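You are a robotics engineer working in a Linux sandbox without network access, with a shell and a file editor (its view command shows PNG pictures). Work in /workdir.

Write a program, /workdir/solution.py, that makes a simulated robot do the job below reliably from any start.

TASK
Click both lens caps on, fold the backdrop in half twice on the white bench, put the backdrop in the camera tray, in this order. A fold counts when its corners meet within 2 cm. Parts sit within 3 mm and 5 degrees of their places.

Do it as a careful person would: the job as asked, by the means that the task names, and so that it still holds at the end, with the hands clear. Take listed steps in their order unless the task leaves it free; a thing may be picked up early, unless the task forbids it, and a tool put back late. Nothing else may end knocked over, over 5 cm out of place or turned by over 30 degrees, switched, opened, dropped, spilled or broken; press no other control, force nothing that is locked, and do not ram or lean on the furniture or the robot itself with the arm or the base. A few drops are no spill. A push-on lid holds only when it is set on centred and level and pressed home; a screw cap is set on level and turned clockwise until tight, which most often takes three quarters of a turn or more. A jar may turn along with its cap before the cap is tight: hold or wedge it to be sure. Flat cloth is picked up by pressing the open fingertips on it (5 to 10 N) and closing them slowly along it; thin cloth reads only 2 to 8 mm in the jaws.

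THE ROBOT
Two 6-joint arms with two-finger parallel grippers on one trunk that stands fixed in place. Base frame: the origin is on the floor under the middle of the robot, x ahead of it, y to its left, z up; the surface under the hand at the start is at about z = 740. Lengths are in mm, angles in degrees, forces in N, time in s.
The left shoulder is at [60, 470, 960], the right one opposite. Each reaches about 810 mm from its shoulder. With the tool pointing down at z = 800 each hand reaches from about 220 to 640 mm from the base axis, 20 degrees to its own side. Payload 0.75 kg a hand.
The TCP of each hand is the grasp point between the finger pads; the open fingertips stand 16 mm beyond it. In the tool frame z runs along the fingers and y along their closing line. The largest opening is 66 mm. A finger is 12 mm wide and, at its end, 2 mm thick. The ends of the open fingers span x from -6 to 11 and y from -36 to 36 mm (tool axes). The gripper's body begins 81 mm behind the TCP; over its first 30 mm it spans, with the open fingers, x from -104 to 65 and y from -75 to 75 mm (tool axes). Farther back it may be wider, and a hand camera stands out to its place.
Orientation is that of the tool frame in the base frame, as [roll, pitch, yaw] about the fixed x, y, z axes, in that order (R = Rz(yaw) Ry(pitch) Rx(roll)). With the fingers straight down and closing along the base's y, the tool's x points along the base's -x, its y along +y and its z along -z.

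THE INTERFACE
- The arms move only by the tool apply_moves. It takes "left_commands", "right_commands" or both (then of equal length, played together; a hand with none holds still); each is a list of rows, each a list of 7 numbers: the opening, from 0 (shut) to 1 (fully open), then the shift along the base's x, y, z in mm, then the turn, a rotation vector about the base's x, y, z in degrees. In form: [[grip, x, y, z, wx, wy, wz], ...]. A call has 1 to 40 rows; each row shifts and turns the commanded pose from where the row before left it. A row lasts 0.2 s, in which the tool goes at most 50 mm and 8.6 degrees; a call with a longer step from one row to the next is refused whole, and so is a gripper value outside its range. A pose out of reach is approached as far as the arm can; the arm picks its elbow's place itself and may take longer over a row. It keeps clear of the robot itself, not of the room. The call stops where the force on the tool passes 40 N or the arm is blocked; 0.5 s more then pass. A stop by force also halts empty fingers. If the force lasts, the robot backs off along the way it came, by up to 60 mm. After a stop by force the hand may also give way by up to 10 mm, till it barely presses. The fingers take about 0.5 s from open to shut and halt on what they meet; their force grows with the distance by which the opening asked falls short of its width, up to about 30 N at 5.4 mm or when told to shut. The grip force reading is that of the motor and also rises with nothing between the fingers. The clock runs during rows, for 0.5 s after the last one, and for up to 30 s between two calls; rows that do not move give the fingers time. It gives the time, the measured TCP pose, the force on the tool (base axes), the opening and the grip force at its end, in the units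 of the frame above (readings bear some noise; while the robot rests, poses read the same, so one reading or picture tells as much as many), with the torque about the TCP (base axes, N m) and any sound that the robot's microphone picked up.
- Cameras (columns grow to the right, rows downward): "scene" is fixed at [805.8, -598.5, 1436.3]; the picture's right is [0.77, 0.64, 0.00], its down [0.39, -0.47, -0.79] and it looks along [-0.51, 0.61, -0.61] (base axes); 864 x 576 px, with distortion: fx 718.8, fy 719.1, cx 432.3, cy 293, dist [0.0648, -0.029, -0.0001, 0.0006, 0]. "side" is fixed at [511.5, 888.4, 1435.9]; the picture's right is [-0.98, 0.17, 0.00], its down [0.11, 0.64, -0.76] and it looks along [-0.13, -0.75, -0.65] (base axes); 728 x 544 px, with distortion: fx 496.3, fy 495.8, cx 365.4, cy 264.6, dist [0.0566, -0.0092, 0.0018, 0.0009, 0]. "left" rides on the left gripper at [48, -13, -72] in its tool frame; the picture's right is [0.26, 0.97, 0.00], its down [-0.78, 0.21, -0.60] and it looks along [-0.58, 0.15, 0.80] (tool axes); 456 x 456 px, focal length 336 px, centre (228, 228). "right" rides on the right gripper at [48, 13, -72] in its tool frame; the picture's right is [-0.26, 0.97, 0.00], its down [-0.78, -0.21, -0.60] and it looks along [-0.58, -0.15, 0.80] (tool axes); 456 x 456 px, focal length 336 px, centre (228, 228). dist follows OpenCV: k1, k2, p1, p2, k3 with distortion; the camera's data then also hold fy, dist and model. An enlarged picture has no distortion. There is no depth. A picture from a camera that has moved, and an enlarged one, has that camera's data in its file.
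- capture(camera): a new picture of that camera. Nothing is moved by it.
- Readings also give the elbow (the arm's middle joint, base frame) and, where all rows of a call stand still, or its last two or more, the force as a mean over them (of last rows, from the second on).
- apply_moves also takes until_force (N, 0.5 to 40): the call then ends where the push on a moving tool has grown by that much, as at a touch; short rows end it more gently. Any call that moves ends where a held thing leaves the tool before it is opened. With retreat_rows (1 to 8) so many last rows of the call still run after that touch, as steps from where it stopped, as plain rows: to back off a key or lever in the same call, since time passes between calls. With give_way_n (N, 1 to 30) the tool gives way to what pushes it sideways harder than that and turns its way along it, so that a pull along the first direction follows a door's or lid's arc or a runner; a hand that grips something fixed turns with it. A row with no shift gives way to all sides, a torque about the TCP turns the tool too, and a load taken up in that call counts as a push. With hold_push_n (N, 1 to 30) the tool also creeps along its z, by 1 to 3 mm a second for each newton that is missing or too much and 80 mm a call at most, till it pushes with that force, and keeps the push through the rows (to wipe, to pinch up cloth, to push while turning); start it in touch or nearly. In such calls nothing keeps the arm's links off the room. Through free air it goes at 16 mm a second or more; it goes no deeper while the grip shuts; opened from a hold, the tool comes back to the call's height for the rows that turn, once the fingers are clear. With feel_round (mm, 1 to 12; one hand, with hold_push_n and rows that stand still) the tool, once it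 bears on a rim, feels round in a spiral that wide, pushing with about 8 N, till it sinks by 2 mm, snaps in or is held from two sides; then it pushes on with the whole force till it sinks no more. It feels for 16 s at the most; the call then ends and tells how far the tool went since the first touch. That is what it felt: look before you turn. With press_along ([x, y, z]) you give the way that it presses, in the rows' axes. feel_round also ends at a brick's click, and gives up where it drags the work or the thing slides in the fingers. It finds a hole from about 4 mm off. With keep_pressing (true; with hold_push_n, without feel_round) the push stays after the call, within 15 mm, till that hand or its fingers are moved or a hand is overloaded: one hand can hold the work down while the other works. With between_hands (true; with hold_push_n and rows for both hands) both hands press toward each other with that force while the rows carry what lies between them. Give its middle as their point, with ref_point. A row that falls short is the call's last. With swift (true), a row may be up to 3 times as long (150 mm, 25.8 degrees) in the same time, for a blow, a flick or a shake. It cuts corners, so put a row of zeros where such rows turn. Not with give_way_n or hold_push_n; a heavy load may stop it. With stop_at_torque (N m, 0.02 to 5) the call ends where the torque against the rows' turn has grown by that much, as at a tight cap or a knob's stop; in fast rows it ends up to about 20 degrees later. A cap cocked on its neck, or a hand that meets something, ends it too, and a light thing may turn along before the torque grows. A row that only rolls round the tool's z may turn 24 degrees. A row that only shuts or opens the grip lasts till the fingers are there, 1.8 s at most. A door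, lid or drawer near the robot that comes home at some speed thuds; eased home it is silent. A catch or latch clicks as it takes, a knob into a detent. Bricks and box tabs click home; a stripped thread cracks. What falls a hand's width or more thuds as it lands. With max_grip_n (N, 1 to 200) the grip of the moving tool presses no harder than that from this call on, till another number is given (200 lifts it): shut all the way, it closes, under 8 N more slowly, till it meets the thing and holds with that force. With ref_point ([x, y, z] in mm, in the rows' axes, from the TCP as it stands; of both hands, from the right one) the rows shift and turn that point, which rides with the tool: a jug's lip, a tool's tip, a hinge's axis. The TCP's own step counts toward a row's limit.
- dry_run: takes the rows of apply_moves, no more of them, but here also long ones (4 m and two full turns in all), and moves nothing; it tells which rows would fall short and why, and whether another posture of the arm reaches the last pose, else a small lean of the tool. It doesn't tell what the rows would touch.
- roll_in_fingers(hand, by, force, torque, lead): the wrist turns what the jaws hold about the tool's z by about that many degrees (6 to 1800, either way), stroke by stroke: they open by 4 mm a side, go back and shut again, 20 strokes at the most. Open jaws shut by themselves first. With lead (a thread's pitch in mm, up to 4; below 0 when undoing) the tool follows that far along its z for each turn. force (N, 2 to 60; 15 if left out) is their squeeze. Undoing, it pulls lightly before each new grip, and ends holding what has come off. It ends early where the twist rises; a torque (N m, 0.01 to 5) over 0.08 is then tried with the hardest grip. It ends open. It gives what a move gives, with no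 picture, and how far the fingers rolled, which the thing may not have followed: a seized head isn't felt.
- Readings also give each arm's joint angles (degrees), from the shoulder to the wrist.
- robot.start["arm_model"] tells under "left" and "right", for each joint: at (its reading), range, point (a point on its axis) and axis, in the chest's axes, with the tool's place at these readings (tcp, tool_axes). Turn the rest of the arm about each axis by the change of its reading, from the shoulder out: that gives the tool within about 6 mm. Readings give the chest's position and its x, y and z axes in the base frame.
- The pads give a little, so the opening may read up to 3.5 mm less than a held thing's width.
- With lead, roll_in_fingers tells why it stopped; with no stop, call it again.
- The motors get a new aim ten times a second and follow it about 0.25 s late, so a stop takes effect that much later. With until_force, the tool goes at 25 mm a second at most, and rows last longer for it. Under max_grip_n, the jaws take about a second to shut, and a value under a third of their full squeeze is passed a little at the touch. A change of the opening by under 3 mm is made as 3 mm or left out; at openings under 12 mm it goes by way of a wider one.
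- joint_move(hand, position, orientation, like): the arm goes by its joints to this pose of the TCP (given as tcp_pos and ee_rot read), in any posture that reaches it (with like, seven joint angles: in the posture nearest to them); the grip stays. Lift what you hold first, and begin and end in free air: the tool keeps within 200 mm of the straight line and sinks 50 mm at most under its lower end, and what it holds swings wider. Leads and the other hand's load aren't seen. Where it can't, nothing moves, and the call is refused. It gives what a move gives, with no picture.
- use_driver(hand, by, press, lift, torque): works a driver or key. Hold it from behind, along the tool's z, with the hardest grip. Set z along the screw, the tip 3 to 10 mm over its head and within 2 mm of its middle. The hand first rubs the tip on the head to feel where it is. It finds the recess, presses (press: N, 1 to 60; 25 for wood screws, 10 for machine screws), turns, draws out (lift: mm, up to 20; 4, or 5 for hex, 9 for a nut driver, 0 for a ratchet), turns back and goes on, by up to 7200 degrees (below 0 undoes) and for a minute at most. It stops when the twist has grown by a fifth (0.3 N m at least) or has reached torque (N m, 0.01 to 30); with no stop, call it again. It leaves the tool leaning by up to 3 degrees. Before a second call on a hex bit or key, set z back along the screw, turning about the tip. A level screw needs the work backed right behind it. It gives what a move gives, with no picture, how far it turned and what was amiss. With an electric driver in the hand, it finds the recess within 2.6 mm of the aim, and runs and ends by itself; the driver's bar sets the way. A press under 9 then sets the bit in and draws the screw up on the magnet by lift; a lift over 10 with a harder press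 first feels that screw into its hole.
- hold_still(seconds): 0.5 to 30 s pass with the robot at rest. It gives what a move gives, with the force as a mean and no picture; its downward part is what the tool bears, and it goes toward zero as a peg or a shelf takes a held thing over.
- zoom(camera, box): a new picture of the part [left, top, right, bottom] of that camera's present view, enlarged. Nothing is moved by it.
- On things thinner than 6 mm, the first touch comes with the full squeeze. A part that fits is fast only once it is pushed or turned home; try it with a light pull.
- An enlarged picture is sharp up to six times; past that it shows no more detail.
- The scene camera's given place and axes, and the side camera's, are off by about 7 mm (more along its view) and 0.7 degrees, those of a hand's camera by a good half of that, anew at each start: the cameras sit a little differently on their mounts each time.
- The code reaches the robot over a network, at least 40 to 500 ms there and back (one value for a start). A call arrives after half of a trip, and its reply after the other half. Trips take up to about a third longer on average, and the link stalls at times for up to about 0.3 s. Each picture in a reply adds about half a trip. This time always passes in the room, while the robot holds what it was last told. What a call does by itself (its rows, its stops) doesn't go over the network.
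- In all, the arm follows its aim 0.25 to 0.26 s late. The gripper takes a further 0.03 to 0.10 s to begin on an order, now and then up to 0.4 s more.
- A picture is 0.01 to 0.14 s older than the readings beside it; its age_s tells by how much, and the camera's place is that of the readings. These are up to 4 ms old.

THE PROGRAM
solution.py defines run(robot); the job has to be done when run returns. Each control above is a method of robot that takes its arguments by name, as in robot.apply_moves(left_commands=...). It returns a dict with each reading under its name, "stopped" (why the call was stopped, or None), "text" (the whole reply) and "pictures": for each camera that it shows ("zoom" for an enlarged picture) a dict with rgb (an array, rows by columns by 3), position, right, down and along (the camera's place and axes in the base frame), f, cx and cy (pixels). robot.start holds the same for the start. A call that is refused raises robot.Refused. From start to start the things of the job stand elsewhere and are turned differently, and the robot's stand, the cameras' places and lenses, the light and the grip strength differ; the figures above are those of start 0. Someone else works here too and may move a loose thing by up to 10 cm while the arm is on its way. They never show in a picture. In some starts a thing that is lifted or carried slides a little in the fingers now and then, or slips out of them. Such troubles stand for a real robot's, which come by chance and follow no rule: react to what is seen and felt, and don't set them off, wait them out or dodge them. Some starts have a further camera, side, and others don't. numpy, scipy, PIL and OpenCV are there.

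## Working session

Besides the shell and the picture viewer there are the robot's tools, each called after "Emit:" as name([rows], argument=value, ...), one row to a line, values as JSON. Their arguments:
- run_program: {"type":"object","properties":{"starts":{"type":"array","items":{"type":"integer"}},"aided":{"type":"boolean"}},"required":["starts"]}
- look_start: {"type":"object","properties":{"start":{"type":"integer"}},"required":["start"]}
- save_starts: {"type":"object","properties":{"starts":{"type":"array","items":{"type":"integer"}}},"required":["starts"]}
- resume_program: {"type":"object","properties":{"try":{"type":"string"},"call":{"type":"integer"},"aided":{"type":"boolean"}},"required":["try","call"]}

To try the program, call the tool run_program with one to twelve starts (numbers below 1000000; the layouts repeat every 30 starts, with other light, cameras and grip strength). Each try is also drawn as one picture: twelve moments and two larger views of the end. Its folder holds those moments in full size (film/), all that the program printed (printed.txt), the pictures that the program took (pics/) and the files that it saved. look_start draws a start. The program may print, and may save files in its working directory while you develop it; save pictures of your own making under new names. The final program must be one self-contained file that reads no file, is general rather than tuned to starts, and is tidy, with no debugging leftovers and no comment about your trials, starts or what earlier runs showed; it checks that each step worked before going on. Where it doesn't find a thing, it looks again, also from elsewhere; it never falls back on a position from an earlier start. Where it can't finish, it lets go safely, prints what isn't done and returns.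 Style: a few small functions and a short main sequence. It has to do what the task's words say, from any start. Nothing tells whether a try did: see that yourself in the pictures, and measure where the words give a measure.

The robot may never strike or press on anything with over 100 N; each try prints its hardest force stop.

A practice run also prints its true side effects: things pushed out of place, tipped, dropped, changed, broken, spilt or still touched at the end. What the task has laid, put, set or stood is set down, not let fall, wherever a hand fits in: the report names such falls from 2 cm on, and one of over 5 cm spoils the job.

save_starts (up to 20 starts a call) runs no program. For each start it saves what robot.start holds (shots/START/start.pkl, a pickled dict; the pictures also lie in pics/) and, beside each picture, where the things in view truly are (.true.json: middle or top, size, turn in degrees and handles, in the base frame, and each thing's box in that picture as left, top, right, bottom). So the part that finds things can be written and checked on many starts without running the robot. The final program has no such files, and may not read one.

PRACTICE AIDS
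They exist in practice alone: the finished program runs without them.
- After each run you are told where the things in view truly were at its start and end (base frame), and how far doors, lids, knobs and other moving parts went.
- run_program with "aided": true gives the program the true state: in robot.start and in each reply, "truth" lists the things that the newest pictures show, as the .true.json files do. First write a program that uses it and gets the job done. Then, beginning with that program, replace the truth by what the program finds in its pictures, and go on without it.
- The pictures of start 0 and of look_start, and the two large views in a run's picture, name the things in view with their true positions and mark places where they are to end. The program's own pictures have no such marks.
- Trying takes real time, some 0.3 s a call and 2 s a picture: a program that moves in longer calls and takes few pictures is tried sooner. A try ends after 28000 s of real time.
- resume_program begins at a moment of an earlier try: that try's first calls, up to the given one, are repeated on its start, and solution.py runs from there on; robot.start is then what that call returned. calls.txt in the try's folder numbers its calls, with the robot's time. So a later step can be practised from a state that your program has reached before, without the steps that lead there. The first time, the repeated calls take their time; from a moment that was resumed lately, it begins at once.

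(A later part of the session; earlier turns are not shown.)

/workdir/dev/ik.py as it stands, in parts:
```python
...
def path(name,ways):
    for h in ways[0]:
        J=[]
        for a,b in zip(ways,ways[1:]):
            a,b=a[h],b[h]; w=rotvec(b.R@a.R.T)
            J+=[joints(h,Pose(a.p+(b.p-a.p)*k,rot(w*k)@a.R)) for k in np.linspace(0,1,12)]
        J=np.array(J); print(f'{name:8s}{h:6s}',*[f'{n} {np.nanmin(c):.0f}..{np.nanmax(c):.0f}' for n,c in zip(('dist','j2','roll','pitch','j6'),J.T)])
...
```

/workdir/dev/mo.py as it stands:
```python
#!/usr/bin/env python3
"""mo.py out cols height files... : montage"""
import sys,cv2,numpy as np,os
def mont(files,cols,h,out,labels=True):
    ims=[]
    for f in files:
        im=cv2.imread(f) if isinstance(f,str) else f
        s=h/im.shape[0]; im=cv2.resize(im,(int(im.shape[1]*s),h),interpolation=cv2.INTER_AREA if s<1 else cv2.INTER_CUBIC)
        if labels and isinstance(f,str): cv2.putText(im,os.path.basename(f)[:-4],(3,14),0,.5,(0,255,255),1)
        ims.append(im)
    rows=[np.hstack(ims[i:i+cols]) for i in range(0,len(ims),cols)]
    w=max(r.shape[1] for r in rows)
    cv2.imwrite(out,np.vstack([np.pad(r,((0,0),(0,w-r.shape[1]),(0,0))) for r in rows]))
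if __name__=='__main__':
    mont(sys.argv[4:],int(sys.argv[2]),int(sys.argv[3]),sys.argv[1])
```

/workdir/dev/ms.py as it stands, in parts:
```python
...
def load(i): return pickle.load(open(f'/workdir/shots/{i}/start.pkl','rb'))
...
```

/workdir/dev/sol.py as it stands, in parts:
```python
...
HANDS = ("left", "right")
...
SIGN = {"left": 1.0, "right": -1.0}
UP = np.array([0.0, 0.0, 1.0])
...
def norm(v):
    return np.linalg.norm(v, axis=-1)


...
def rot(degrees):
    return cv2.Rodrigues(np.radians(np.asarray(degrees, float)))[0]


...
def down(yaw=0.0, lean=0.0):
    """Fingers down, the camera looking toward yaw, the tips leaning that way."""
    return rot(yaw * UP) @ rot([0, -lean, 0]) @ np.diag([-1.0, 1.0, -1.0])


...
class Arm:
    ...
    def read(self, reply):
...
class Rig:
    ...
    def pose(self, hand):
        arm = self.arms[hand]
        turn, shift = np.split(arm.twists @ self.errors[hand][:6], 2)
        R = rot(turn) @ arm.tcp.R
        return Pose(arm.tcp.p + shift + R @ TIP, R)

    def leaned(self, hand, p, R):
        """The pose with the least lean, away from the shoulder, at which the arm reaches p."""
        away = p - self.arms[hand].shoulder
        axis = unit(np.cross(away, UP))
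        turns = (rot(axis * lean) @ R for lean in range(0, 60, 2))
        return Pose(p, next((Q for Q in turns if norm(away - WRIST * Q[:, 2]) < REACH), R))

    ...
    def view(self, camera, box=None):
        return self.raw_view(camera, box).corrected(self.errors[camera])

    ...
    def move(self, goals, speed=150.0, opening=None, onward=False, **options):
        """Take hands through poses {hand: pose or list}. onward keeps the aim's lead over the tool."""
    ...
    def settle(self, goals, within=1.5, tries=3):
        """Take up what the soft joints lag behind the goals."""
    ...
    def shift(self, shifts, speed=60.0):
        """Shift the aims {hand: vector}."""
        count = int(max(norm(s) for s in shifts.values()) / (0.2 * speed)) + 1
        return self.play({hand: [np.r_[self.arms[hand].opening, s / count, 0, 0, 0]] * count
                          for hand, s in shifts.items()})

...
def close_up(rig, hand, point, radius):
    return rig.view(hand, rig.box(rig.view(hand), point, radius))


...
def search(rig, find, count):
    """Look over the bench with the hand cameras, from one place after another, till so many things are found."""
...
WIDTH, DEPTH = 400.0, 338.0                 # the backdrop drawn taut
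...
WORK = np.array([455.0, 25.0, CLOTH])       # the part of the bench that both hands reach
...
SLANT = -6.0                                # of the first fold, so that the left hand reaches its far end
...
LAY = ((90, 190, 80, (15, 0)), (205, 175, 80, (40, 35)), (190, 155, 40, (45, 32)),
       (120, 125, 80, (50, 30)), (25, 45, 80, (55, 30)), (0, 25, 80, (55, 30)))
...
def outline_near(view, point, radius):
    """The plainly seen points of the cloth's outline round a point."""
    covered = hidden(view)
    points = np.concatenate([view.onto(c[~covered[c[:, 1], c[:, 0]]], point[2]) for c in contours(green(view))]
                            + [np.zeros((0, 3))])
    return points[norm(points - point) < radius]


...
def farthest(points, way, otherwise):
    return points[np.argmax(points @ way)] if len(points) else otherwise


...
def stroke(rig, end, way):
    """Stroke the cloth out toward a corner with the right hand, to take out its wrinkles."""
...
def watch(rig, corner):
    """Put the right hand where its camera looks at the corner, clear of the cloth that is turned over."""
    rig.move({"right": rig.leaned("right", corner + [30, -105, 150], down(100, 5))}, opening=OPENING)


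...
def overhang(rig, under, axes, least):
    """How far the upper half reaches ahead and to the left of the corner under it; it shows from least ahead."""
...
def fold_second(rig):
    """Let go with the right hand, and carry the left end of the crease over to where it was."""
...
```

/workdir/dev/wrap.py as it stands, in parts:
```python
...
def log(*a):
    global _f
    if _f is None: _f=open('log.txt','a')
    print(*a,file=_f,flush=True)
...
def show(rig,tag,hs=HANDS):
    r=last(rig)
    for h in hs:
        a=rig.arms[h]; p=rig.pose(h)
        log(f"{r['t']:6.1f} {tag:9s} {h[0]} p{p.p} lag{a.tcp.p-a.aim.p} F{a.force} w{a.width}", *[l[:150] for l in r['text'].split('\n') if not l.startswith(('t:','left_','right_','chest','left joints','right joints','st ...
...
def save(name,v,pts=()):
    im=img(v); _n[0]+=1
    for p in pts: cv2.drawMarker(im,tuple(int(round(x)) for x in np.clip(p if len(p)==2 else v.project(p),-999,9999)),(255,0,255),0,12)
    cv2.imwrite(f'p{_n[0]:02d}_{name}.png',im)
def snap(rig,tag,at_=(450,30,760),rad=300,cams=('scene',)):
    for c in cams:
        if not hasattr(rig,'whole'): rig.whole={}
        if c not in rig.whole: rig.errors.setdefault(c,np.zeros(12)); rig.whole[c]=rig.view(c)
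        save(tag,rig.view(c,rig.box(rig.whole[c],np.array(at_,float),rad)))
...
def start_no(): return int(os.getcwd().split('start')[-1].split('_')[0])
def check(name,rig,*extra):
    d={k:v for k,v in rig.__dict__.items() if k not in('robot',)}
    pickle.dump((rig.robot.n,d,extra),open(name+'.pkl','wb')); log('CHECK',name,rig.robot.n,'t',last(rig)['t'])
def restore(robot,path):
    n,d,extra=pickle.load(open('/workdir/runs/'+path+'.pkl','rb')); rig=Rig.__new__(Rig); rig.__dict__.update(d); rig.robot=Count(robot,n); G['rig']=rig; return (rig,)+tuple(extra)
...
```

View /workdir/m.png

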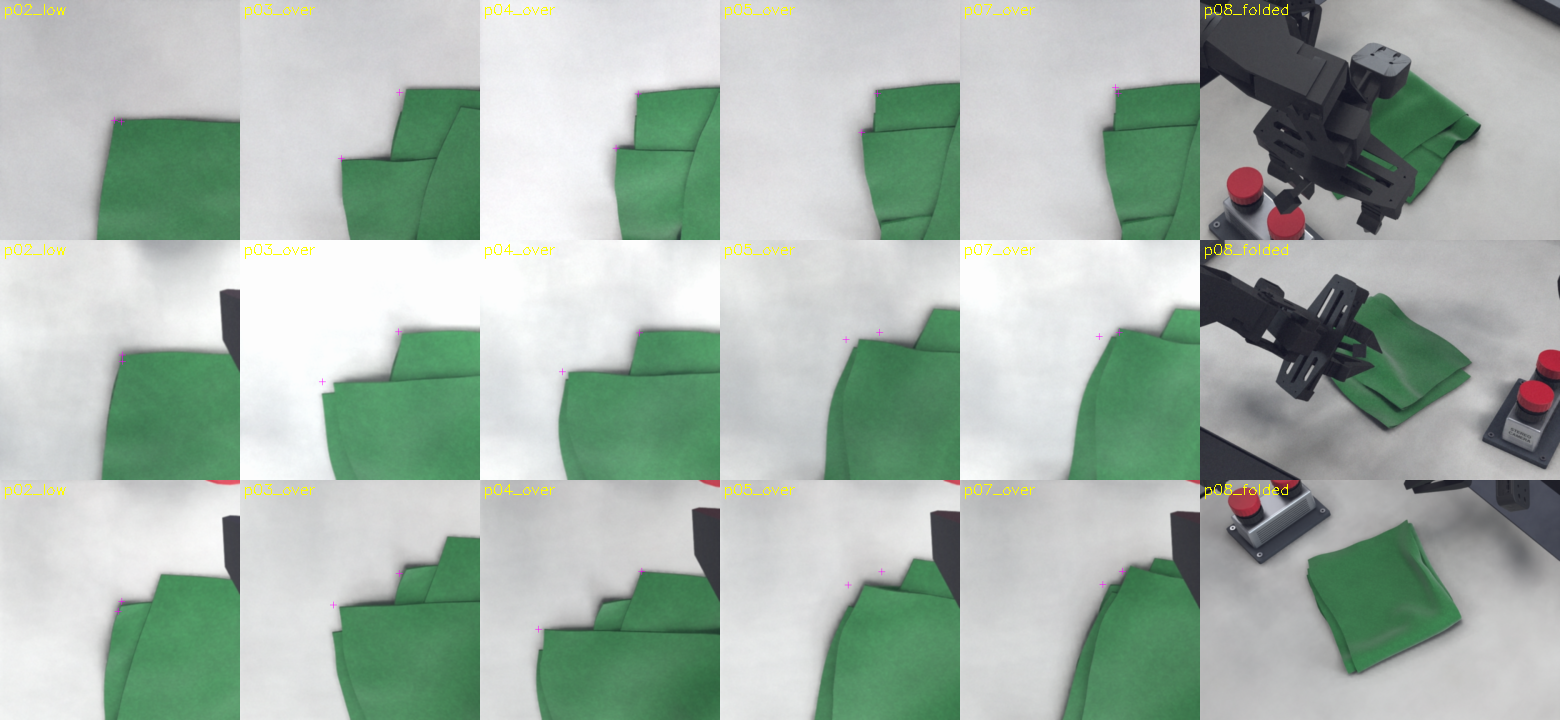

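```bash
cd /workdir
python3 - <<'EOF'
import re,glob,ast,pickle,sys,numpy as np
sys.path.insert(0,'dev'); import wrap
rows=[]
for d in sorted(glob.glob('runs/04[12679]_*')):
    try: n,rg,ex=pickle.load(open(d+'/flat.pkl','rb'))
    except Exception as e: continue
    c=[k.p for k in ex[0]]
    t=open(d+'/log.txt').read().split('CHECK flat')[1].split('CHECK lay1')[0]
    P=re.search(r'PAIR \[(.*?)\] \[(.*?)\]',t)
    if not P: continue
    o=[]
    for k,(h,near,far) in enumerate((('l',c[0],c[3]),('r',c[1],c[2]))):
        T=re.findall(r'([\d.]+) touch +'+h+r' p\[(.*?)\] lag\[(.*?)\] F\[(.*?)\]',t); S=re.findall(r'([\d.]+) shut +'+h+r' p\[(.*?)\] .*? w([\d.]+)',t)
        p=np.array(T[-1][1].split(),float); q=np.array(S[-1][1].split(),float); u=(far-near)/np.linalg.norm(far-near); m=(near+far)/2
        pr=np.array(P[k+1].split(),float)
        o.append(f"{h}{len(T)} off{(p-m)@u:3.0f},{(q-m)@u:3.0f} in{abs(np.cross(u,q-m)[2]):3.0f} z{p[2]-740:2.0f} F{float(T[-1][3].split()[2]):3.0f} w{S[-1][2]:3s} P{pr[0]:3.0f},{pr[1]:2.0f}")
    print(d[6:].replace('start','').ljust(6),f"dt{float(S[-1][0])-float(T[-1][0]):2.0f}",' | '.join(o))
EOF
```

```text
41_0   dt 3 l1 off  1,  2 in 26 z 1 F  9 w2.3 P -1, 8 | r1 off  1,  4 in 18 z 3 F 14 w2.5 P -1, 5
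41_1   dt 3 l1 off  1,  3 in 26 z 3 F 12 w2.2 P  1, 6 | r1 off  0,  4 in 19 z 5 F 14 w2.2 P  0, 5
41_11  dt 8 l1 off  3,  4 in 29 z 2 F 15 w5.9 P -1, 6 | r1 off  0,  2 in 16 z 1 F 12 w2.3 P  0, 4
41_12  dt 8 l1 off  3,  4 in 31 z 1 F 12 w8.0 P -1, 6 | r1 off  2,  2 in 17 z 2 F 17 w6.5 P-19,25
41_14  dt 8 l1 off  1,  3 in 28 z 1 F 13 w6.8 P -3, 6 | r1 off  1,  3 in 17 z 4 F 15 w7.2 P  0, 5
41_15  dt 7 l1 off  0,  0 in 26 z 2 F 13 w8.0 P -2, 7 | r1 off  2,  4 in 18 z 4 F 17 w6.0 P  4,10
41_16  dt 8 l1 off  1,  1 in 28 z 1 F 15 w2.2 P -1, 7 | r1 off  0,  1 in 16 z 4 F 14 w7.8 P  2, 7
41_3   dt 8 l1 off  2,  4 in 30 z 1 F 11 w7.6 P -2, 9 | r1 off  1,  4 in 19 z 3 F 11 w7.8 P  0, 5
41_5   dt 3 l1 off -1,  2 in 25 z 2 F 16 w2.2 P -2, 6 | r1 off  1,  3 in 17 z 5 F 16 w2.4 P  1, 5
41_6   dt 3 l1 off  4,  5 in 29 z 2 F  9 w2.5 P -2, 6 | r1 off  2,  5 in 16 z 4 F 11 w2.5 P  0, 5
41_8   dt 8 l1 off  3,  5 in 32 z 3 F 14 w7.0 P -3, 8 | r1 off  1,  2 in 16 z 5 F 15 w2.6 P  3, 8
41_9   dt 8 l1 off  2,  3 in 28 z 2 F 10 w2.3 P -2, 6 | r1 off  1,  1 in 15 z 3 F 18 w6.6 P -1, 5
42_12  dt 7 l1 off  2,  2 in 28 z 0 F 12 w7.6 P -1, 9 | r1 off  1,  2 in 17 z 2 F 13 w8.0 P  0, 5
42_19  dt 3 l1 off  1,  4 in 28 z 2 F 12 w2.2 P -3, 6 | r1 off  1,  4 in 17 z 2 F 11 w2.4 P  1, 4
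42_21  dt 3 l1 off  3,  4 in 27 z 4 F 16 w2.4 P -4, 7 | r1 off  1,  1 in 16 z 3 F 15 w2.6 P  0, 5
42_22  dt 8 l1 off  4,  3 in 26 z 2 F 13 w8.6 P -1, 6 | r1 off  1,  1 in 18 z 3 F 16 w2.5 P  0, 4
42_23  dt 3 l1 off  2,  3 in 27 z 0 F 10 w2.4 P  0, 5 | r1 off  1,  3 in 17 z 2 F 13 w2.4 P -2, 4
42_25  dt 4 l1 off  1,  3 in 27 z 1 F 12 w2.4 P -2, 7 | r1 off  1,  4 in 17 z 4 F 16 w2.4 P  0, 5
42_26  dt 3 l1 off  2,  2 in 27 z 0 F 10 w2.3 P -1, 8 | r1 off  2,  4 in 17 z 3 F 12 w2.3 P  2, 6
42_27  dt 3 l1 off  3,  3 in 28 z 2 F 14 w2.3 P -3, 6 | r1 off  2,  4 in 19 z 3 F 19 w2.3 P -2, 4
42_28  dt 8 l1 off  3,  5 in 28 z 2 F 11 w2.4 P -3, 7 | r1 off -0,  3 in 15 z 4 F 14 w7.7 P  1, 5
42_29  dt 9 l1 off  2,  3 in 29 z 3 F 14 w2.3 P  0, 5 | r1 off  2,  4 in 17 z 1 F 16 w6.8 P -2, 2
42_9   dt 8 l1 off -0,  1 in 25 z 1 F 13 w7.2 P -1, 6 | r1 off  2,  3 in 17 z 4 F 14 w2.3 P  0, 4
46_23  dt 3 l1 off  4,  4 in 28 z 1 F  9 w2.4 P  0, 6 | r1 off -0,  1 in 15 z 1 F 12 w2.4 P -2, 4
46_24  dt 8 l1 off  0,  2 in 28 z 2 F 18 w6.9 P  2, 6 | r1 off  2,  3 in 19 z 4 F 15 w2.3 P  0, 4
46_31  dt 8 l1 off -0,  3 in 26 z 2 F 14 w6.7 P -1, 3 | r1 off  3,  4 in 18 z 4 F 14 w2.5 P  2, 6
46_33  dt 3 l1 off  2,  3 in 29 z 1 F 12 w2.3 P -3, 9 | r1 off  0,  2 in 17 z 1 F 13 w2.6 P  0, 4
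46_35  dt13 l1 off -1,  1 in 26 z 0 F 14 w8.6 P -2, 7 | r1 off  2,  3 in 17 z 3 F 15 w2.5 P  3, 6
46_38  dt 4 l1 off  3,  4 in 28 z 2 F 10 w2.3 P -2, 8 | r1 off  2,  4 in 17 z 2 F 13 w2.3 P  0, 5
46_39  dt 3 l1 off  2,  4 in 29 z 2 F 13 w2.3 P  1, 6 | r1 off  0,  2 in 14 z 2 F 14 w2.5 P  1, 6
46_42  dt 4 l1 off  2,  3 in 29 z 0 F 10 w2.4 P -3, 7 | r1 off  1,  3 in 18 z 2 F 12 w2.4 P -1, 4
46_45  dt 8 l1 off  2,  3 in 30 z 4 F 16 w2.4 P -2, 6 | r1 off  2,  5 in 17 z 4 F 19 w6.5 P -3, 3
46_46  dt 3 l1 off  2,  1 in 29 z 2 F  9 w2.3 P -1, 6 | r1 off  1,  3 in 17 z 2 F 12 w2.7 P  2, 9
46_49  dt 8 l1 off -1,  1 in 24 z 1 F 14 w2.7 P -2, 7 | r1 off  1,  2 in 17 z 3 F 14 w8.7 P  0, 5
46_9   dt 4 l1 off  3,  5 in 27 z 2 F 13 w2.3 P -2, 6 | r1 off  1,  3 in 18 z 3 F 12 w2.3 P  2, 6
47_50  dt 8 l1 off  2,  2 in 29 z 3 F 17 w2.5 P -1, 6 | r1 off  2,  2 in 14 z 3 F 15 w7.0 P -1, 6
47_51  dt 3 l1 off  0,  2 in 25 z 0 F 12 w2.6 P -2, 7 | r1 off -0,  2 in 14 z 2 F 14 w2.5 P  0, 5
47_52  dt 3 l1 off  3,  5 in 29 z 5 F 14 w2.4 P -1, 5 | r1 off  2,  4 in 18 z 4 F 16 w2.4 P -1, 4
47_53  dt 8 l1 off  4,  4 in 28 z-0 F  7 w2.4 P  1, 6 | r1 off  0,  2 in 17 z 2 F 13 w7.7 P -1, 5
47_54  dt 7 l1 off  4,  4 in 30 z 4 F 14 w2.4 P  0, 5 | r1 off  1,  3 in 18 z 4 F 16 w2.7 P  4, 6
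47_55  dt 8 l1 off -0,  2 in 26 z 1 F 13 w2.4 P -2, 5 | r1 off  1,  3 in 17 z 2 F 13 w6.9 P  1, 5
47_56  dt 8 l1 off  3,  4 in 28 z 2 F 14 w6.8 P -2, 7 | r1 off  1,  3 in 17 z 4 F 15 w2.4 P  3, 8
47_57  dt 3 l1 off  2,  4 in 29 z 1 F 10 w2.2 P -4, 7 | r1 off  1,  2 in 17 z 2 F 14 w2.2 P -2, 3
47_58  dt 3 l1 off  0,  1 in 27 z 2 F 15 w2.4 P -2, 7 | r1 off  2,  5 in 16 z 4 F 16 w2.4 P  1, 4
47_59  dt 8 l1 off  2,  2 in 27 z 1 F 13 w2.4 P -4, 7 | r1 off  1,  4 in 16 z 2 F 12 w5.7 P -1, 5
47_60  dt 8 l1 off  1,  2 in 25 z 1 F 13 w8.1 P -2, 5 | r1 off  1,  3 in 17 z 2 F 12 w2.6 P  2, 7
47_61  dt 8 l1 off  0,  2 in 25 z 2 F 15 w7.9 P  0, 6 | r1 off  1,  3 in 17 z 3 F 13 w7.3 P  2, 6
49_55  dt 8 l1 off -0,  1 in 27 z 2 F 14 w7.2 P -1, 6 | r1 off -0,  3 in 16 z 2 F 13 w7.2 P -1, 3
49_60  dt 3 l1 off  4,  5 in 27 z 1 F 11 w2.3 P-14,17 | r1 off  2,  2 in 17 z 2 F 14 w2.4 P -1,12
49_66  dt 7 l1 off  3,  3 in 29 z 1 F 15 w2.4 P -2, 6 | r1 off  2,  4 in 16 z 3 F 12 w7.2 P  2, 6
49_73  dt 8 l1 off  2,  2 in 27 z 2 F 14 w6.5 P -7, 8 | r1 off  1,  3 in 17 z 2 F 11 w2.4 P  0, 6
49_74  dt 8 l1 off  1,  2 in 26 z 3 F 14 w7.2 P -7,10 | r1 off  3,  4 in 17 z 4 F 13 w2.3 P  0, 6
49_76  dt 8 l1 off -0,  1 in 27 z 4 F 17 w6.8 P  1, 6 | r1 off  1,  3 in 18 z 2 F  9 w4.1 P  0, 6
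49_77  dt 9 l1 off  4,  5 in 29 z 2 F  9 w2.4 P -1, 6 | r1 off -0,  3 in 16 z 3 F 15 w2.4 P  0, 6
49_78  dt 8 l1 off  0,  2 in 25 z 3 F 16 w6.7 P -1,17 | r1 off  3,  4 in 18 z 4 F 15 w2.2 P 22,17
49_79  dt 8 l1 off  1,  1 in 26 z 1 F 11 w7.4 P -6, 8 | r1 off  1,  0 in 15 z 1 F 11 w2.6 P  1, 6
49_80  dt 8 l1 off  0,  1 in 28 z 1 F 13 w7.1 P -1, 8 | r1 off  2,  3 in 17 z 3 F 14 w2.5 P  1, 6
49_81  dt 8 l1 off  2,  3 in 29 z 4 F 16 w6.8 P -2, 8 | r1 off  0,  3 in 15 z 4 F 17 w7.4 P  0, 6
```

```bash
cd /workdir && grep CHECK runs/049_start{78,60,77}/log.txt | grep lay1; cat > dev/exp3.py <<'EOF'
from wrap import *
def pair(rig,tag):
    c=T(rig); log('PAIR',tag,(c[0]-c[3])[:2],(c[1]-c[2])[:2],'rel hands',(c[[0,3]]-rig.pose('left').p).round().tolist(),(c[[1,2]]-rig.pose('right').p).round().tolist(),[a.width for a in rig.arms.values()])
def lay(rig,film=False):
    turn = rot(SLANT * UP)
    for ahead, height, speed, tilts in LAY:
        rig.move({h: rig.leaned(h, WORK + [-20, 6, height - 1] + turn @ [ahead, SIGN[h] * (WIDTH / 2 - 11), 0],
                                turn @ rot([0, -tilt, 0]) @ down(-SIGN[h] * 90)) for h, tilt in zip(HANDS, tilts)}, speed)
        if film: snap(rig,'lay',(520,20,800),260); pair(rig,'lay')
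def relay(robot,path):
    rig,=restore(robot,path)
    snap(rig,'strip',(520,20,750),260); pair(rig,'before')
    for h in HANDS: save(h,rig.view(h))
    turn = rot(SLANT * UP)
    rig.move({h: rig.leaned(h, WORK + [-20, 6, 189] + turn @ [60, SIGN[h] * (WIDTH / 2 - 11), 0], turn @ down(-SIGN[h] * 90)) for h in HANDS}, 80)
    snap(rig,'hang',(520,20,800),260); pair(rig,'hang')
    for h in HANDS: save(h,rig.view(h))
    lay(rig,True)
EOF
cat > solution.py <<'EOF'
import sys; sys.path.insert(0,'/workdir/dev')
from exp3 import *
def run(robot): relay(robot,f'049_start{start_no()}/lay1')
EOF
```

```text
runs/049_start78/log.txt:CHECK lay1 120 t 147.3
runs/049_start60/log.txt:CHECK lay1 120 t 155.7
runs/049_start77/log.txt:CHECK lay1 121 t 166.5
```

Emit:
resume_program(try="049_start78", call=120, aided=true)

```text
start 78: the program ran to its end; ended at 162 s after 19 calls; force stops 0; side effects: backdrop is still touched; picture: runs/050_start78/film.png
truly, at the start (base frame, mm): lens cap middle [309.0, -250.0, 747.0], turned -61.0 degrees; lens cap middle [469.0, -375.0, 747.0], turned -87.0 degrees; backdrop middle [495.0, 29.0, 751.0], its own corners [[350.0, 154.0, 741.0], [403.0, -125.0, 741.0], [639.0, -96.0, 741.0], [592.0, 188.0, 741.0]], 53% lying open; white bench top [595.0, 470.0, 740.0], turned -90.0 degrees; backdrop tray top [465.0, 405.0, 744.0], turned -90.0 degrees; camera tray middle [465.0, 405.0, 757.0], turned -90.0 degrees
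truly, at the end (base frame, mm): lens cap middle [529.0, -290.0, 821.0], turned -60.0 degrees; lens cap middle [461.0, -290.0, 821.0], turned -146.0 degrees; backdrop middle [499.0, 18.0, 749.0], its own corners [[597.0, 219.0, 741.0], [559.0, -177.0, 745.0], [536.0, -194.0, 741.0], [598.0, 201.0, 743.0]], 49% lying open; white bench top [595.0, 470.0, 740.0], turned -90.0 degrees; backdrop tray top [465.0, 405.0, 744.0], turned -90.0 degrees; camera tray middle [465.0, 405.0, 757.0], turned -90.0 degrees; stack tube middle [525.0, 610.0, 790.0], turned -90.0 degrees; test slug middle [395.0, 640.0, 752.0], turned -90.0 degrees
```

Emit:
resume_program(try="049_start60", call=120, aided=true)

```text
start 60: the program ran to its end; ended at 173 s after 19 calls; force stops 0; side effects: backdrop is still touched; picture: runs/051_start60/film.png
truly, at the start (base frame, mm): lens cap middle [328.0, -154.0, 747.0], turned -96.0 degrees; lens cap middle [311.0, -340.0, 747.0], turned -103.0 degrees; backdrop middle [495.0, 29.0, 751.0], its own corners [[350.0, 154.0, 741.0], [403.0, -125.0, 741.0], [639.0, -96.0, 741.0], [592.0, 188.0, 741.0]], 53% lying open; white bench top [595.0, 470.0, 740.0], turned -90.0 degrees; backdrop tray top [465.0, 405.0, 744.0], turned -90.0 degrees
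truly, at the end (base frame, mm): lens cap middle [529.0, -290.0, 821.0], turned -97.0 degrees; lens cap middle [461.0, -290.0, 821.0], turned -102.0 degrees; backdrop middle [495.0, 35.0, 750.0], its own corners [[568.0, 244.0, 741.0], [560.0, -157.0, 742.0], [561.0, -171.0, 742.0], [584.0, 225.0, 742.0]], 49% lying open; white bench top [595.0, 470.0, 740.0], turned -90.0 degrees; backdrop tray top [465.0, 405.0, 744.0], turned -90.0 degrees; camera tray middle [465.0, 405.0, 757.0], turned -90.0 degrees; stack tube middle [525.0, 610.0, 790.0], turned -90.0 degrees; test slug middle [395.0, 640.0, 752.0], turned -90.0 degrees
```

```bash
cd /workdir; cat runs/050_start78/log.txt runs/051_start60/log.txt | tr -s ' ' | sed 's/\.0//g' | cut -c1-170; python3 dev/mo.py m.png 6 270 runs/050_start78/p0[1-6]*.png runs/050_start78/p0[7-9]*.png runs/050_start78/p1*.png runs/051_start60/p0[1-6]*.png
```

```text
PAIR before [-1. 17.] [22. 17.] rel hands [[141, 6, -33], [142, -11, -31]] [[142, -20, -22], [120, -37, -26]] [2.2, 2.2]
PAIR hang [-10. 22.] [ 6. 20.] rel hands [[7, 19, -152], [17, -3, -151]] [[13, -6, -154], [7, -26, -126]] [2.2, 2.2]
PAIR lay [-8. 19.] [-1. 19.] rel hands [[10, 13, -153], [18, -6, -151]] [[6, -13, -154], [7, -32, -127]] [2.2, 2.2]
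PAIR lay [-11. 21.] [ 7. 20.] rel hands [[9, 26, -153], [20, 5, -150]] [[18, -4, -156], [11, -24, -121]] [2.2, 2.2]
PAIR lay [-4. 18.] [18. 25.] rel hands [[21, 15, -132], [25, -3, -132]] [[25, -5, -141], [7, -30, -120]] [2.2, 2.2]
PAIR lay [-3. 19.] [24. 18.] rel hands [[83, 13, -110], [86, -6, -109]] [[79, -13, -106], [55, -31, -110]] [2.2, 2.2]
PAIR lay [-3. 18.] [22. 18.] rel hands [[130, 10, -53], [133, -8, -52]] [[137, -17, -36], [115, -35, -40]] [2.2, 2.2]
PAIR lay [-1. 18.] [23. 17.] rel hands [[142, 6, -33], [143, -12, -31]] [[142, -20, -23], [119, -37, -27]] [2.2, 2.2]
PAIR before [-14. 17.] [-1. 12.] rel hands [[115, 26, -30], [129, 9, -28]] [[144, -6, -25], [145, -18, -25]] [2, 2.3]
PAIR hang [-28. 21.] [-3. 15.] rel hands [[-20, 42, -131], [8, 21, -142]] [[4, 0, -154], [7, -15, -150]] [2, 2.3]
PAIR lay [-37. 16.] [-5. 14.] rel hands [[-27, 30, -131], [10, 14, -140]] [[4, -1, -153], [9, -15, -150]] [2, 2.3]
PAIR lay [-35. 17.] [-7. 16.] rel hands [[-23, 42, -129], [12, 25, -138]] [[11, 13, -152], [18, -3, -144]] [2, 2.3]
PAIR lay [-22. 17.] [-9. 17.] rel hands [[-11, 33, -129], [11, 16, -129]] [[14, 6, -137], [23, -11, -139]] [2, 2.3]
PAIR lay [-21. 18.] [-6. 16.] rel hands [[49, 32, -104], [70, 14, -104]] [[80, 1, -108], [86, -15, -108]] [2, 2.3]
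PAIR lay [-18. 19.] [-3. 15.] rel hands [[102, 27, -47], [120, 8, -46]] [[134, -2, -43], [137, -17, -44]] [2, 2.3]
PAIR lay [-16. 19.] [-1. 14.] rel hands [[115, 27, -30], [131, 8, -29]] [[143, -5, -27], [144, -19, -27]] [2, 2.3]
```

View /workdir/m.png

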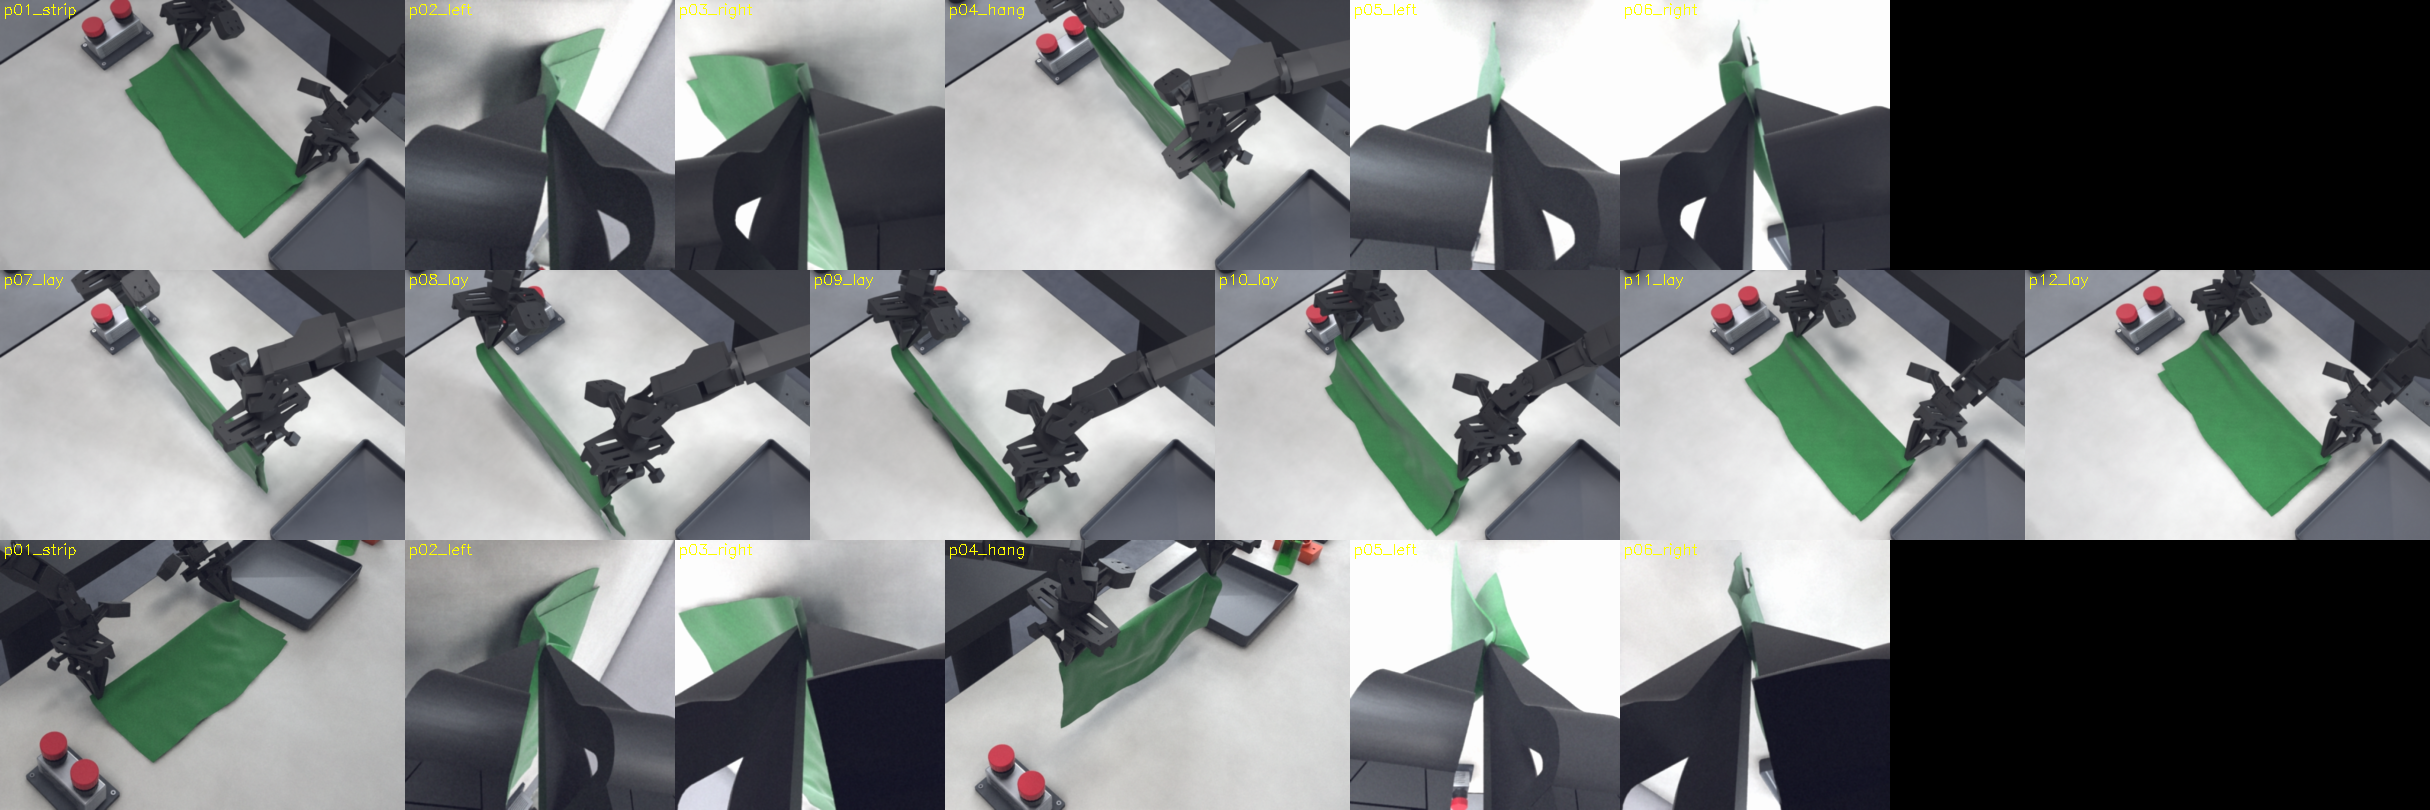

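```bash
cd /workdir
python3 - <<'EOF'
import re,glob,ast,numpy as np
for d in sorted(glob.glob('runs/04[2679]_*')):
    t=open(d+'/log.txt').read()
    A={m[1]:np.array(ast.literal_eval(m[2])) for m in reversed(list(re.finditer(r'REP (\w+) \d+ .* at (\[.*\])',t.split('OVER',1)[-1])))}
    if 'matched' not in A: continue
    O=re.findall(r'OVER \[(.*?)\].* hand \[(.*?)\]',t)
    z=[int(float(o[1].split()[2])) for o in O]
    tz=re.findall(r'touch +l p\[(.*?)\]',t)
    s2=list(re.finditer(r'REP (prestroke|matched) \d+ .* at (\[.*\])',t.split('OVER',1)[-1]))[1]
    print(d[6:].replace('start','').ljust(6),'stroke',(A['stroked']-A.get('prestroke',A['stroked']))[:2],'servo',(np.array(ast.literal_eval(s2[2]))-A['stroked'])[:2],'reach',O[1][0].replace('.',''),'z',z,'touchz',tz[2].split()[2] if len(tz)>2 else '')
EOF
```

```text
Traceback (most recent call last):
  File "<stdin>", line 9, in <module>
IndexError: list index out of range
```

```bash
cd /workdir && python3 - <<'EOF'
import re,glob,ast,numpy as np
for d in sorted(glob.glob('runs/04[2679]_*')):
    t=open(d+'/log.txt').read()
    R=[(m[1],np.array(ast.literal_eval(m[2]))) for m in re.finditer(r'REP (\w+) \d+ .* at (\[.*\])',t.split('OVER',1)[-1])]
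    k=[i for i,r in enumerate(R) if r[0]=='stroked']
    if not k: continue
    O=re.findall(r'OVER \[(.*?)\].* hand \[(.*?)\]',t)
    z=[int(float(o[1].split()[2])) for o in O]
    tz=re.findall(r'touch +l p\[(.*?)\]',t)
    print(d[6:].replace('start','').ljust(6),'servo',(R[k[0]+1][1]-R[k[0]][1])[:2],'reach',O[1][0].replace('.','') if len(O)>1 else '','z',*z,'touchz',tz[2].split()[2] if len(tz)>2 else '')
EOF
```

```text
42_12  servo [0 0] reach 27 20 z 20 20 23 23 20 19 touchz 740.5
42_19  servo [0 0] reach 28 31 z 20 20 23 23 19 18 touchz 741.5
42_21  servo [0 0] reach 36 27 z 20 20 24 24 18 touchz 743.8
42_22  servo [0 0] reach 32 26 z 15 16 25 25 15 13 touchz 742.
42_23  servo [0 0] reach 33 25 z 22 21 23 23 15 15 touchz 740.4
42_25  servo [0 0] reach 32 29 z 17 18 26 26 16 14 touchz 740.7
42_26  servo [0 0] reach 32 22 z 16 17 31 31 15 20 touchz 740.3
42_27  servo [0 0] reach 45 25 z 20 19 19 30 30 20 19 touchz 742.4
42_28  servo [0 0] reach 31 22 z 18 18 22 22 16 touchz 742.1
42_29  servo [0 0] reach 45 25 z 19 18 17 17 20 touchz 742.8
42_9   servo [0 0] reach 28 28 z 20 20 31 31 22 touchz 741.1
46_23  servo [ 0 -1] reach 39 22 z 19 19 15 15 21 touchz 740.3
46_24  servo [-1  0] reach 35 28 z 23 23 24 24 20 touchz 742.2
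46_31  servo [-1 -1] reach 31 22 z 21 20 20 20 18 touchz 742.4
46_33  servo [-1 -1] reach 35 31 z 20 20 23 23 25 touchz 741.3
46_35  servo [-2 -2] reach 32 32 z 19 19 24 24 23 touchz 740.3
46_38  servo [0 0] reach 36 25 z 19 18 15 15 21 touchz 741.5
46_39  servo [-2 -1] reach 39 29 z 21 21 20 20 20 touchz 741.7
46_42  servo [-1 -1] reach 33 24 z 19 19 20 20 17 touchz 740.3
46_45  servo [-1 -1] reach 29 12 z 22 21 20 20 26 touchz 743.6
46_46  servo [-5 -3] reach 34 23 z 18 18 16 25 24 touchz 741.8
46_49  servo [-1 -1] reach 32 23 z 20 20 20 24 23 touchz 741.
46_9   servo [-1 -1] reach 31 29 z 20 20 27 27 24 touchz 742.1
47_50  servo [ 0 -1] reach 32 17 z 20 20 19 19 34 touchz 743.1
47_51  servo [-1 -1] reach 36 33 z 16 17 22 22 28 touchz 740.5
47_52  servo [-1 -2] reach 25 18 z 19 19 23 23 26 touchz 744.6
47_53  servo [0 0] reach 28 20 z 24 22 24 24 25 touchz 739.7
47_54  servo [-4 -3] reach 36 28 z 21 22 22 22 21 touchz 744.4
47_55  servo [ 0 -1] reach 28 23 z 16 16 26 26 28 touchz 740.9
47_56  servo [0 0] reach 28 17 z 20 20 17 17 19 touchz 742.3
47_57  servo [ 0 -1] reach 34 29 z 17 16 21 21 23 touchz 740.7
47_58  servo [-2 -2] reach 23 17 z 19 18 28 28 25 touchz 741.7
47_59  servo [-2 -2] reach 30 25 z 16 16 20 20 24 touchz 741.1
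47_60  servo [ 0 -1] reach 32 21 z 21 21 17 17 20 touchz 740.9
47_61  servo [-1 -2] reach 27 23 z 18 19 30 30 23 touchz 741.5
49_55  servo [ 0 -1] reach 30 22 z 17 18 19 19 20 touchz 741.7
49_60  servo [ 0 -1] reach 12 40 z 24 23 29 29 29 touchz 741.3
49_66  servo [-1 -2] reach 30 18 z 17 17 15 30 23 touchz 741.3
49_73  servo [ 0 -1] reach 33 25 z 18 19 18 18 20 touchz 741.8
49_74  servo [ 0 -1] reach 30 20 z 19 21 22 22 23 touchz 742.6
49_76  servo [-1 -1] reach 31 24 z 22 22 32 32 24 touchz 743.6
49_77  servo [-30 -11] reach 43 28 z 15 16 22 22 21 touchz 741.5
49_78  servo [-17  -7] reach 56 41 z 21 20 18 18 21 touchz 742.9
49_79  servo [-1 -1] reach 35 30 z 23 23 27 27 23 touchz 740.7
49_80  servo [0 0] reach 34 20 z 19 20 16 16 21 touchz 741.2
49_81  servo [-7 -5] reach 35 21 z 22 22 19 19 18 touchz 743.5
```

```bash
cd /workdir && cat >> dev/exp3.py <<'EOF'

def hand_snap(rig,tag):
    snap(rig,tag,at(rig.pose('left').p,750),70,[c for c in ('scene','side') if c in rig.size])
def servo_film(rig,under,axes):
    ahead, left, _ = axes.T
    stroke(rig, under + axes @ (sol.overhang(rig, under, axes, 7) + [-11, 32, 0]), ahead)
    watch(rig, under)
    under = farthest(outline_near(close_up(rig, "right", under, 70), under, 35), 0.4 * ahead - left, under)
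    check('prepull',rig,under,axes)
    pull(rig,under,axes)
def pull(rig,under,axes,z=24,first=None):
    ahead, left, _ = axes.T
    rp(rig,'pre'); hand_snap(rig,'pre')
    if first:
        p,R=rig.pose('left'); rig.move({'left':Pose(at(p,BENCH+first),R)},40,onward=True); rp(rig,'up'); show(rig,'up',['left'])
    for aim, least in MATCH:
        gap = np.minimum(aim - sol.overhang(rig, under, axes, least), 0)
        if norm(gap) > 4:
            p, R = rig.pose("left")
            goal = {"left": Pose(at(p + axes @ gap - 0.65 * gap[0] * left, BENCH + z), R)}
            rig.move(goal, 40, onward=True)
            rig.settle(goal, within=3, tries=1)
            rp(rig,'pulled'); hand_snap(rig,'pulled'); show(rig,'pulled',['left'])
EOF
cat > solution.py <<'EOF'
import sys; sys.path.insert(0,'/workdir/dev')
from exp3 import *
def run(robot):
    rig,=restore(robot,f'049_start{start_no()}/lay1')
    sol.match_corners=servo_film
    sol.fold_second(rig)
EOF
```

```text
(no output)
```

Emit:
resume_program(try="049_start77", call=121, aided=true)

```text
start 77: the program ran to its end; ended at 214 s after 44 calls; force stops 0; side effects: none; picture: runs/052_start77/film.png
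truly, at the start (base frame, mm): lens cap middle [319.0, -245.0, 747.0], turned -89.0 degrees; lens cap middle [333.0, -362.0, 747.0], turned -90.0 degrees; backdrop middle [495.0, 29.0, 751.0], its own corners [[350.0, 154.0, 741.0], [403.0, -125.0, 741.0], [639.0, -96.0, 741.0], [592.0, 188.0, 741.0]], 53% lying open; white bench top [595.0, 470.0, 740.0], turned -90.0 degrees; backdrop tray top [465.0, 405.0, 744.0], turned -90.0 degrees; camera tray middle [465.0, 405.0, 757.0], turned -90.0 degrees
truly, at the end (base frame, mm): lens cap middle [529.0, -290.0, 821.0], turned -74.0 degrees; lens cap middle [461.0, -290.0, 821.0], turned -89.0 degrees; backdrop middle [494.0, -75.0, 747.0], its own corners [[559.0, -180.0, 741.0], [530.0, -186.0, 742.0], [530.0, -191.0, 744.0], [563.0, -175.0, 741.0]], 29% lying open; white bench top [595.0, 470.0, 740.0], turned -90.0 degrees; backdrop tray top [465.0, 405.0, 744.0], turned -90.0 degrees
```

```bash
cd /workdir; grep -E '^(REP|OVER|CHECK)|pulled' runs/052_start77/log.txt | tr -s ' ' | sed 's/\.0//g' | cut -c1-140; python3 dev/mo.py m.png 4 360 runs/052_start77/p*_pre.png runs/052_start77/p*_pulled.png runs/052_start77/p*folded.png
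```

```text
OVER [43. 35.] [[40, 38], [47, 47], [0, 5]] hand [-105. 39. 14.]
CHECK prepull 144 t 198.9
REP pre 59 [[44, 31], [0, 3], [0, -3], [44, 37]] at [557, -179, 744]
OVER [45. 32.] [[43, 34], [44, 40], [-1, 6]] hand [-102. 39. 15.]
REP pulled 49 [[38, 18], [0, 3], [0, -3], [40, 24]] at [530, -191, 744]
 204.4 pulled l p[ 427.1 -130.3 764.2] lag[ -0.3 5.7 -27.6] F[ 7.3 -15.2 -8.5] w2.4
OVER [19. 5.] [[38, 21], [40, 28], [0, 6]] hand [-129. 30. 22.]
OVER [19. 5.] [[38, 21], [40, 28], [0, 6]] hand [-129. 30. 22.]
REP pulled 37 [[28, 11], [0, 2], [0, -2], [31, 18]] at [530, -191, 744]
 208.1 pulled l p[ 418.7 -131. 764. ] lag[ 2.2 5.8 -27.8] F[ 7.1 -15. -8.9] w2.4
OVER [11. -2.] [[28, 14], [31, 21], [-1, 5]] hand [-138. 28. 22.]
REP folded 37 [[28, 11], [0, 2], [0, -2], [31, 17]] at [530, -191, 744]
```

View /workdir/m.png

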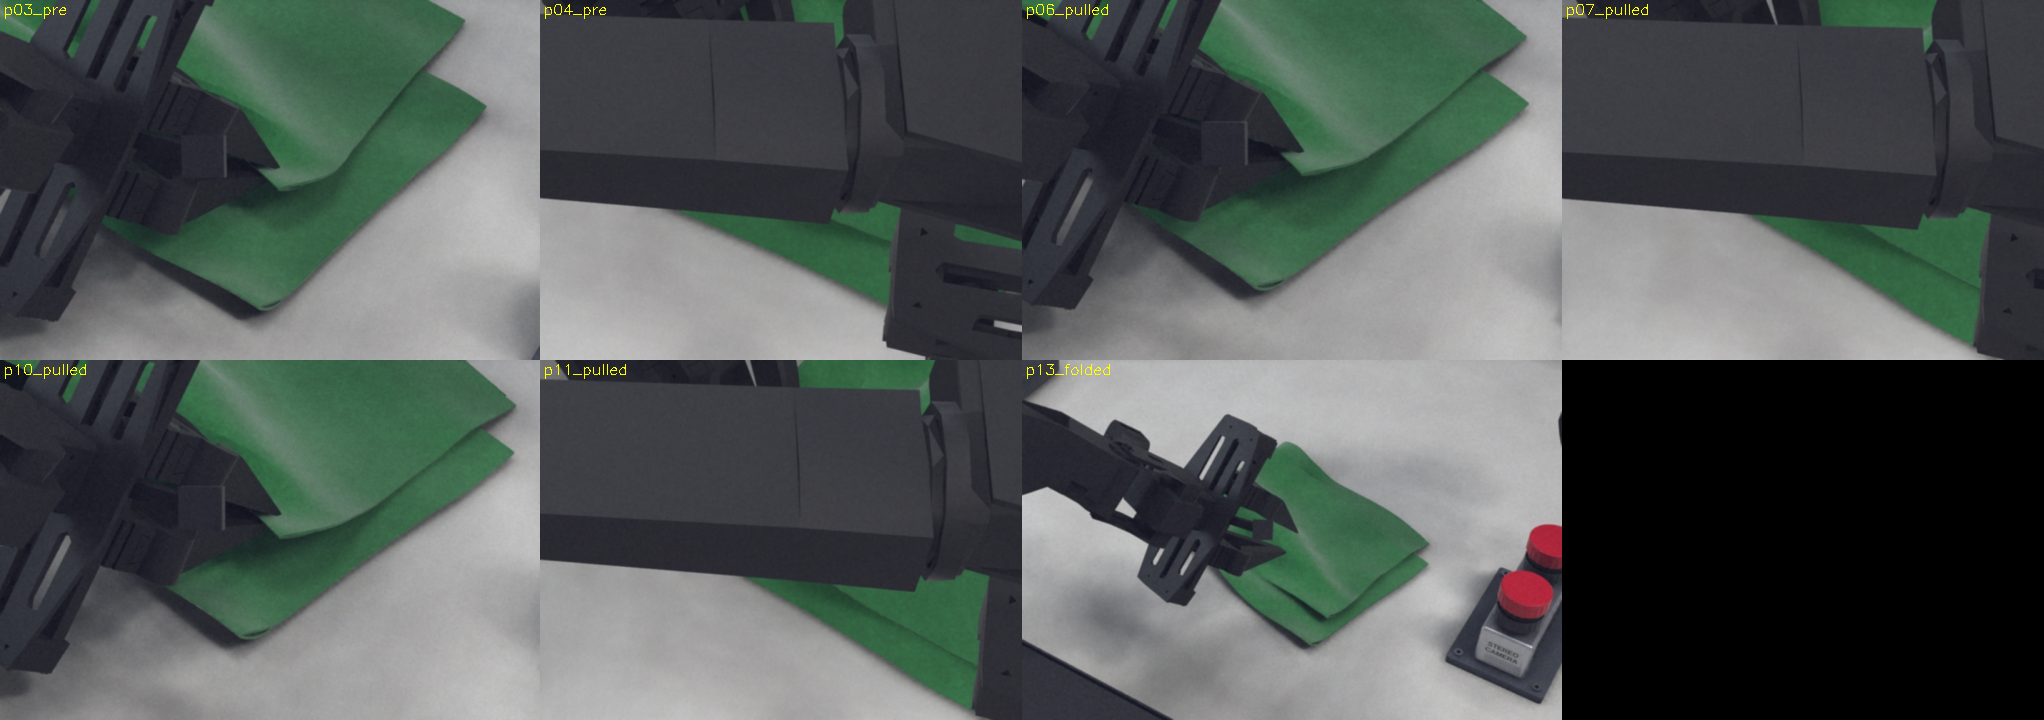

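```bash
cd /workdir && cat > solution.py <<'EOF'
import sys; sys.path.insert(0,'/workdir/dev')
from exp3 import *
def run(robot):
    rig,under,axes=restore(robot,f'052_start77/prepull')
    p,R=rig.pose('left'); show(rig,'pre',['left'])
    for k in range(4):
        rig.shift({'left':8*UP},40); show(rig,'up',['left']); rp(rig,'up')
    pull(rig,under,axes,z=34)
EOF
```

```text
(no output)
```

Emit:
resume_program(try="052_start77", call=144, aided=true)

```text
start 77: the program ran to its end; ended at 215 s after 22 calls; force stops 0; side effects: backdrop is still touched; picture: runs/053_start77/film.png
truly, at the start (base frame, mm): lens cap middle [319.0, -245.0, 747.0], turned -89.0 degrees; lens cap middle [333.0, -362.0, 747.0], turned -90.0 degrees; backdrop middle [495.0, 29.0, 751.0], its own corners [[350.0, 154.0, 741.0], [403.0, -125.0, 741.0], [639.0, -96.0, 741.0], [592.0, 188.0, 741.0]], 53% lying open; white bench top [595.0, 470.0, 740.0], turned -90.0 degrees; backdrop tray top [465.0, 405.0, 744.0], turned -90.0 degrees; camera tray middle [465.0, 405.0, 757.0], turned -90.0 degrees
truly, at the end (base frame, mm): lens cap middle [529.0, -290.0, 821.0], turned -74.0 degrees; lens cap middle [461.0, -290.0, 821.0], turned -89.0 degrees; backdrop middle [500.0, -73.0, 749.0], its own corners [[553.0, -183.0, 744.0], [556.0, -174.0, 741.0], [556.0, -180.0, 743.0], [560.0, -177.0, 743.0]], 27% lying open; white bench top [595.0, 470.0, 740.0], turned -90.0 degrees; backdrop tray top [465.0, 405.0, 744.0], turned -90.0 degrees
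```

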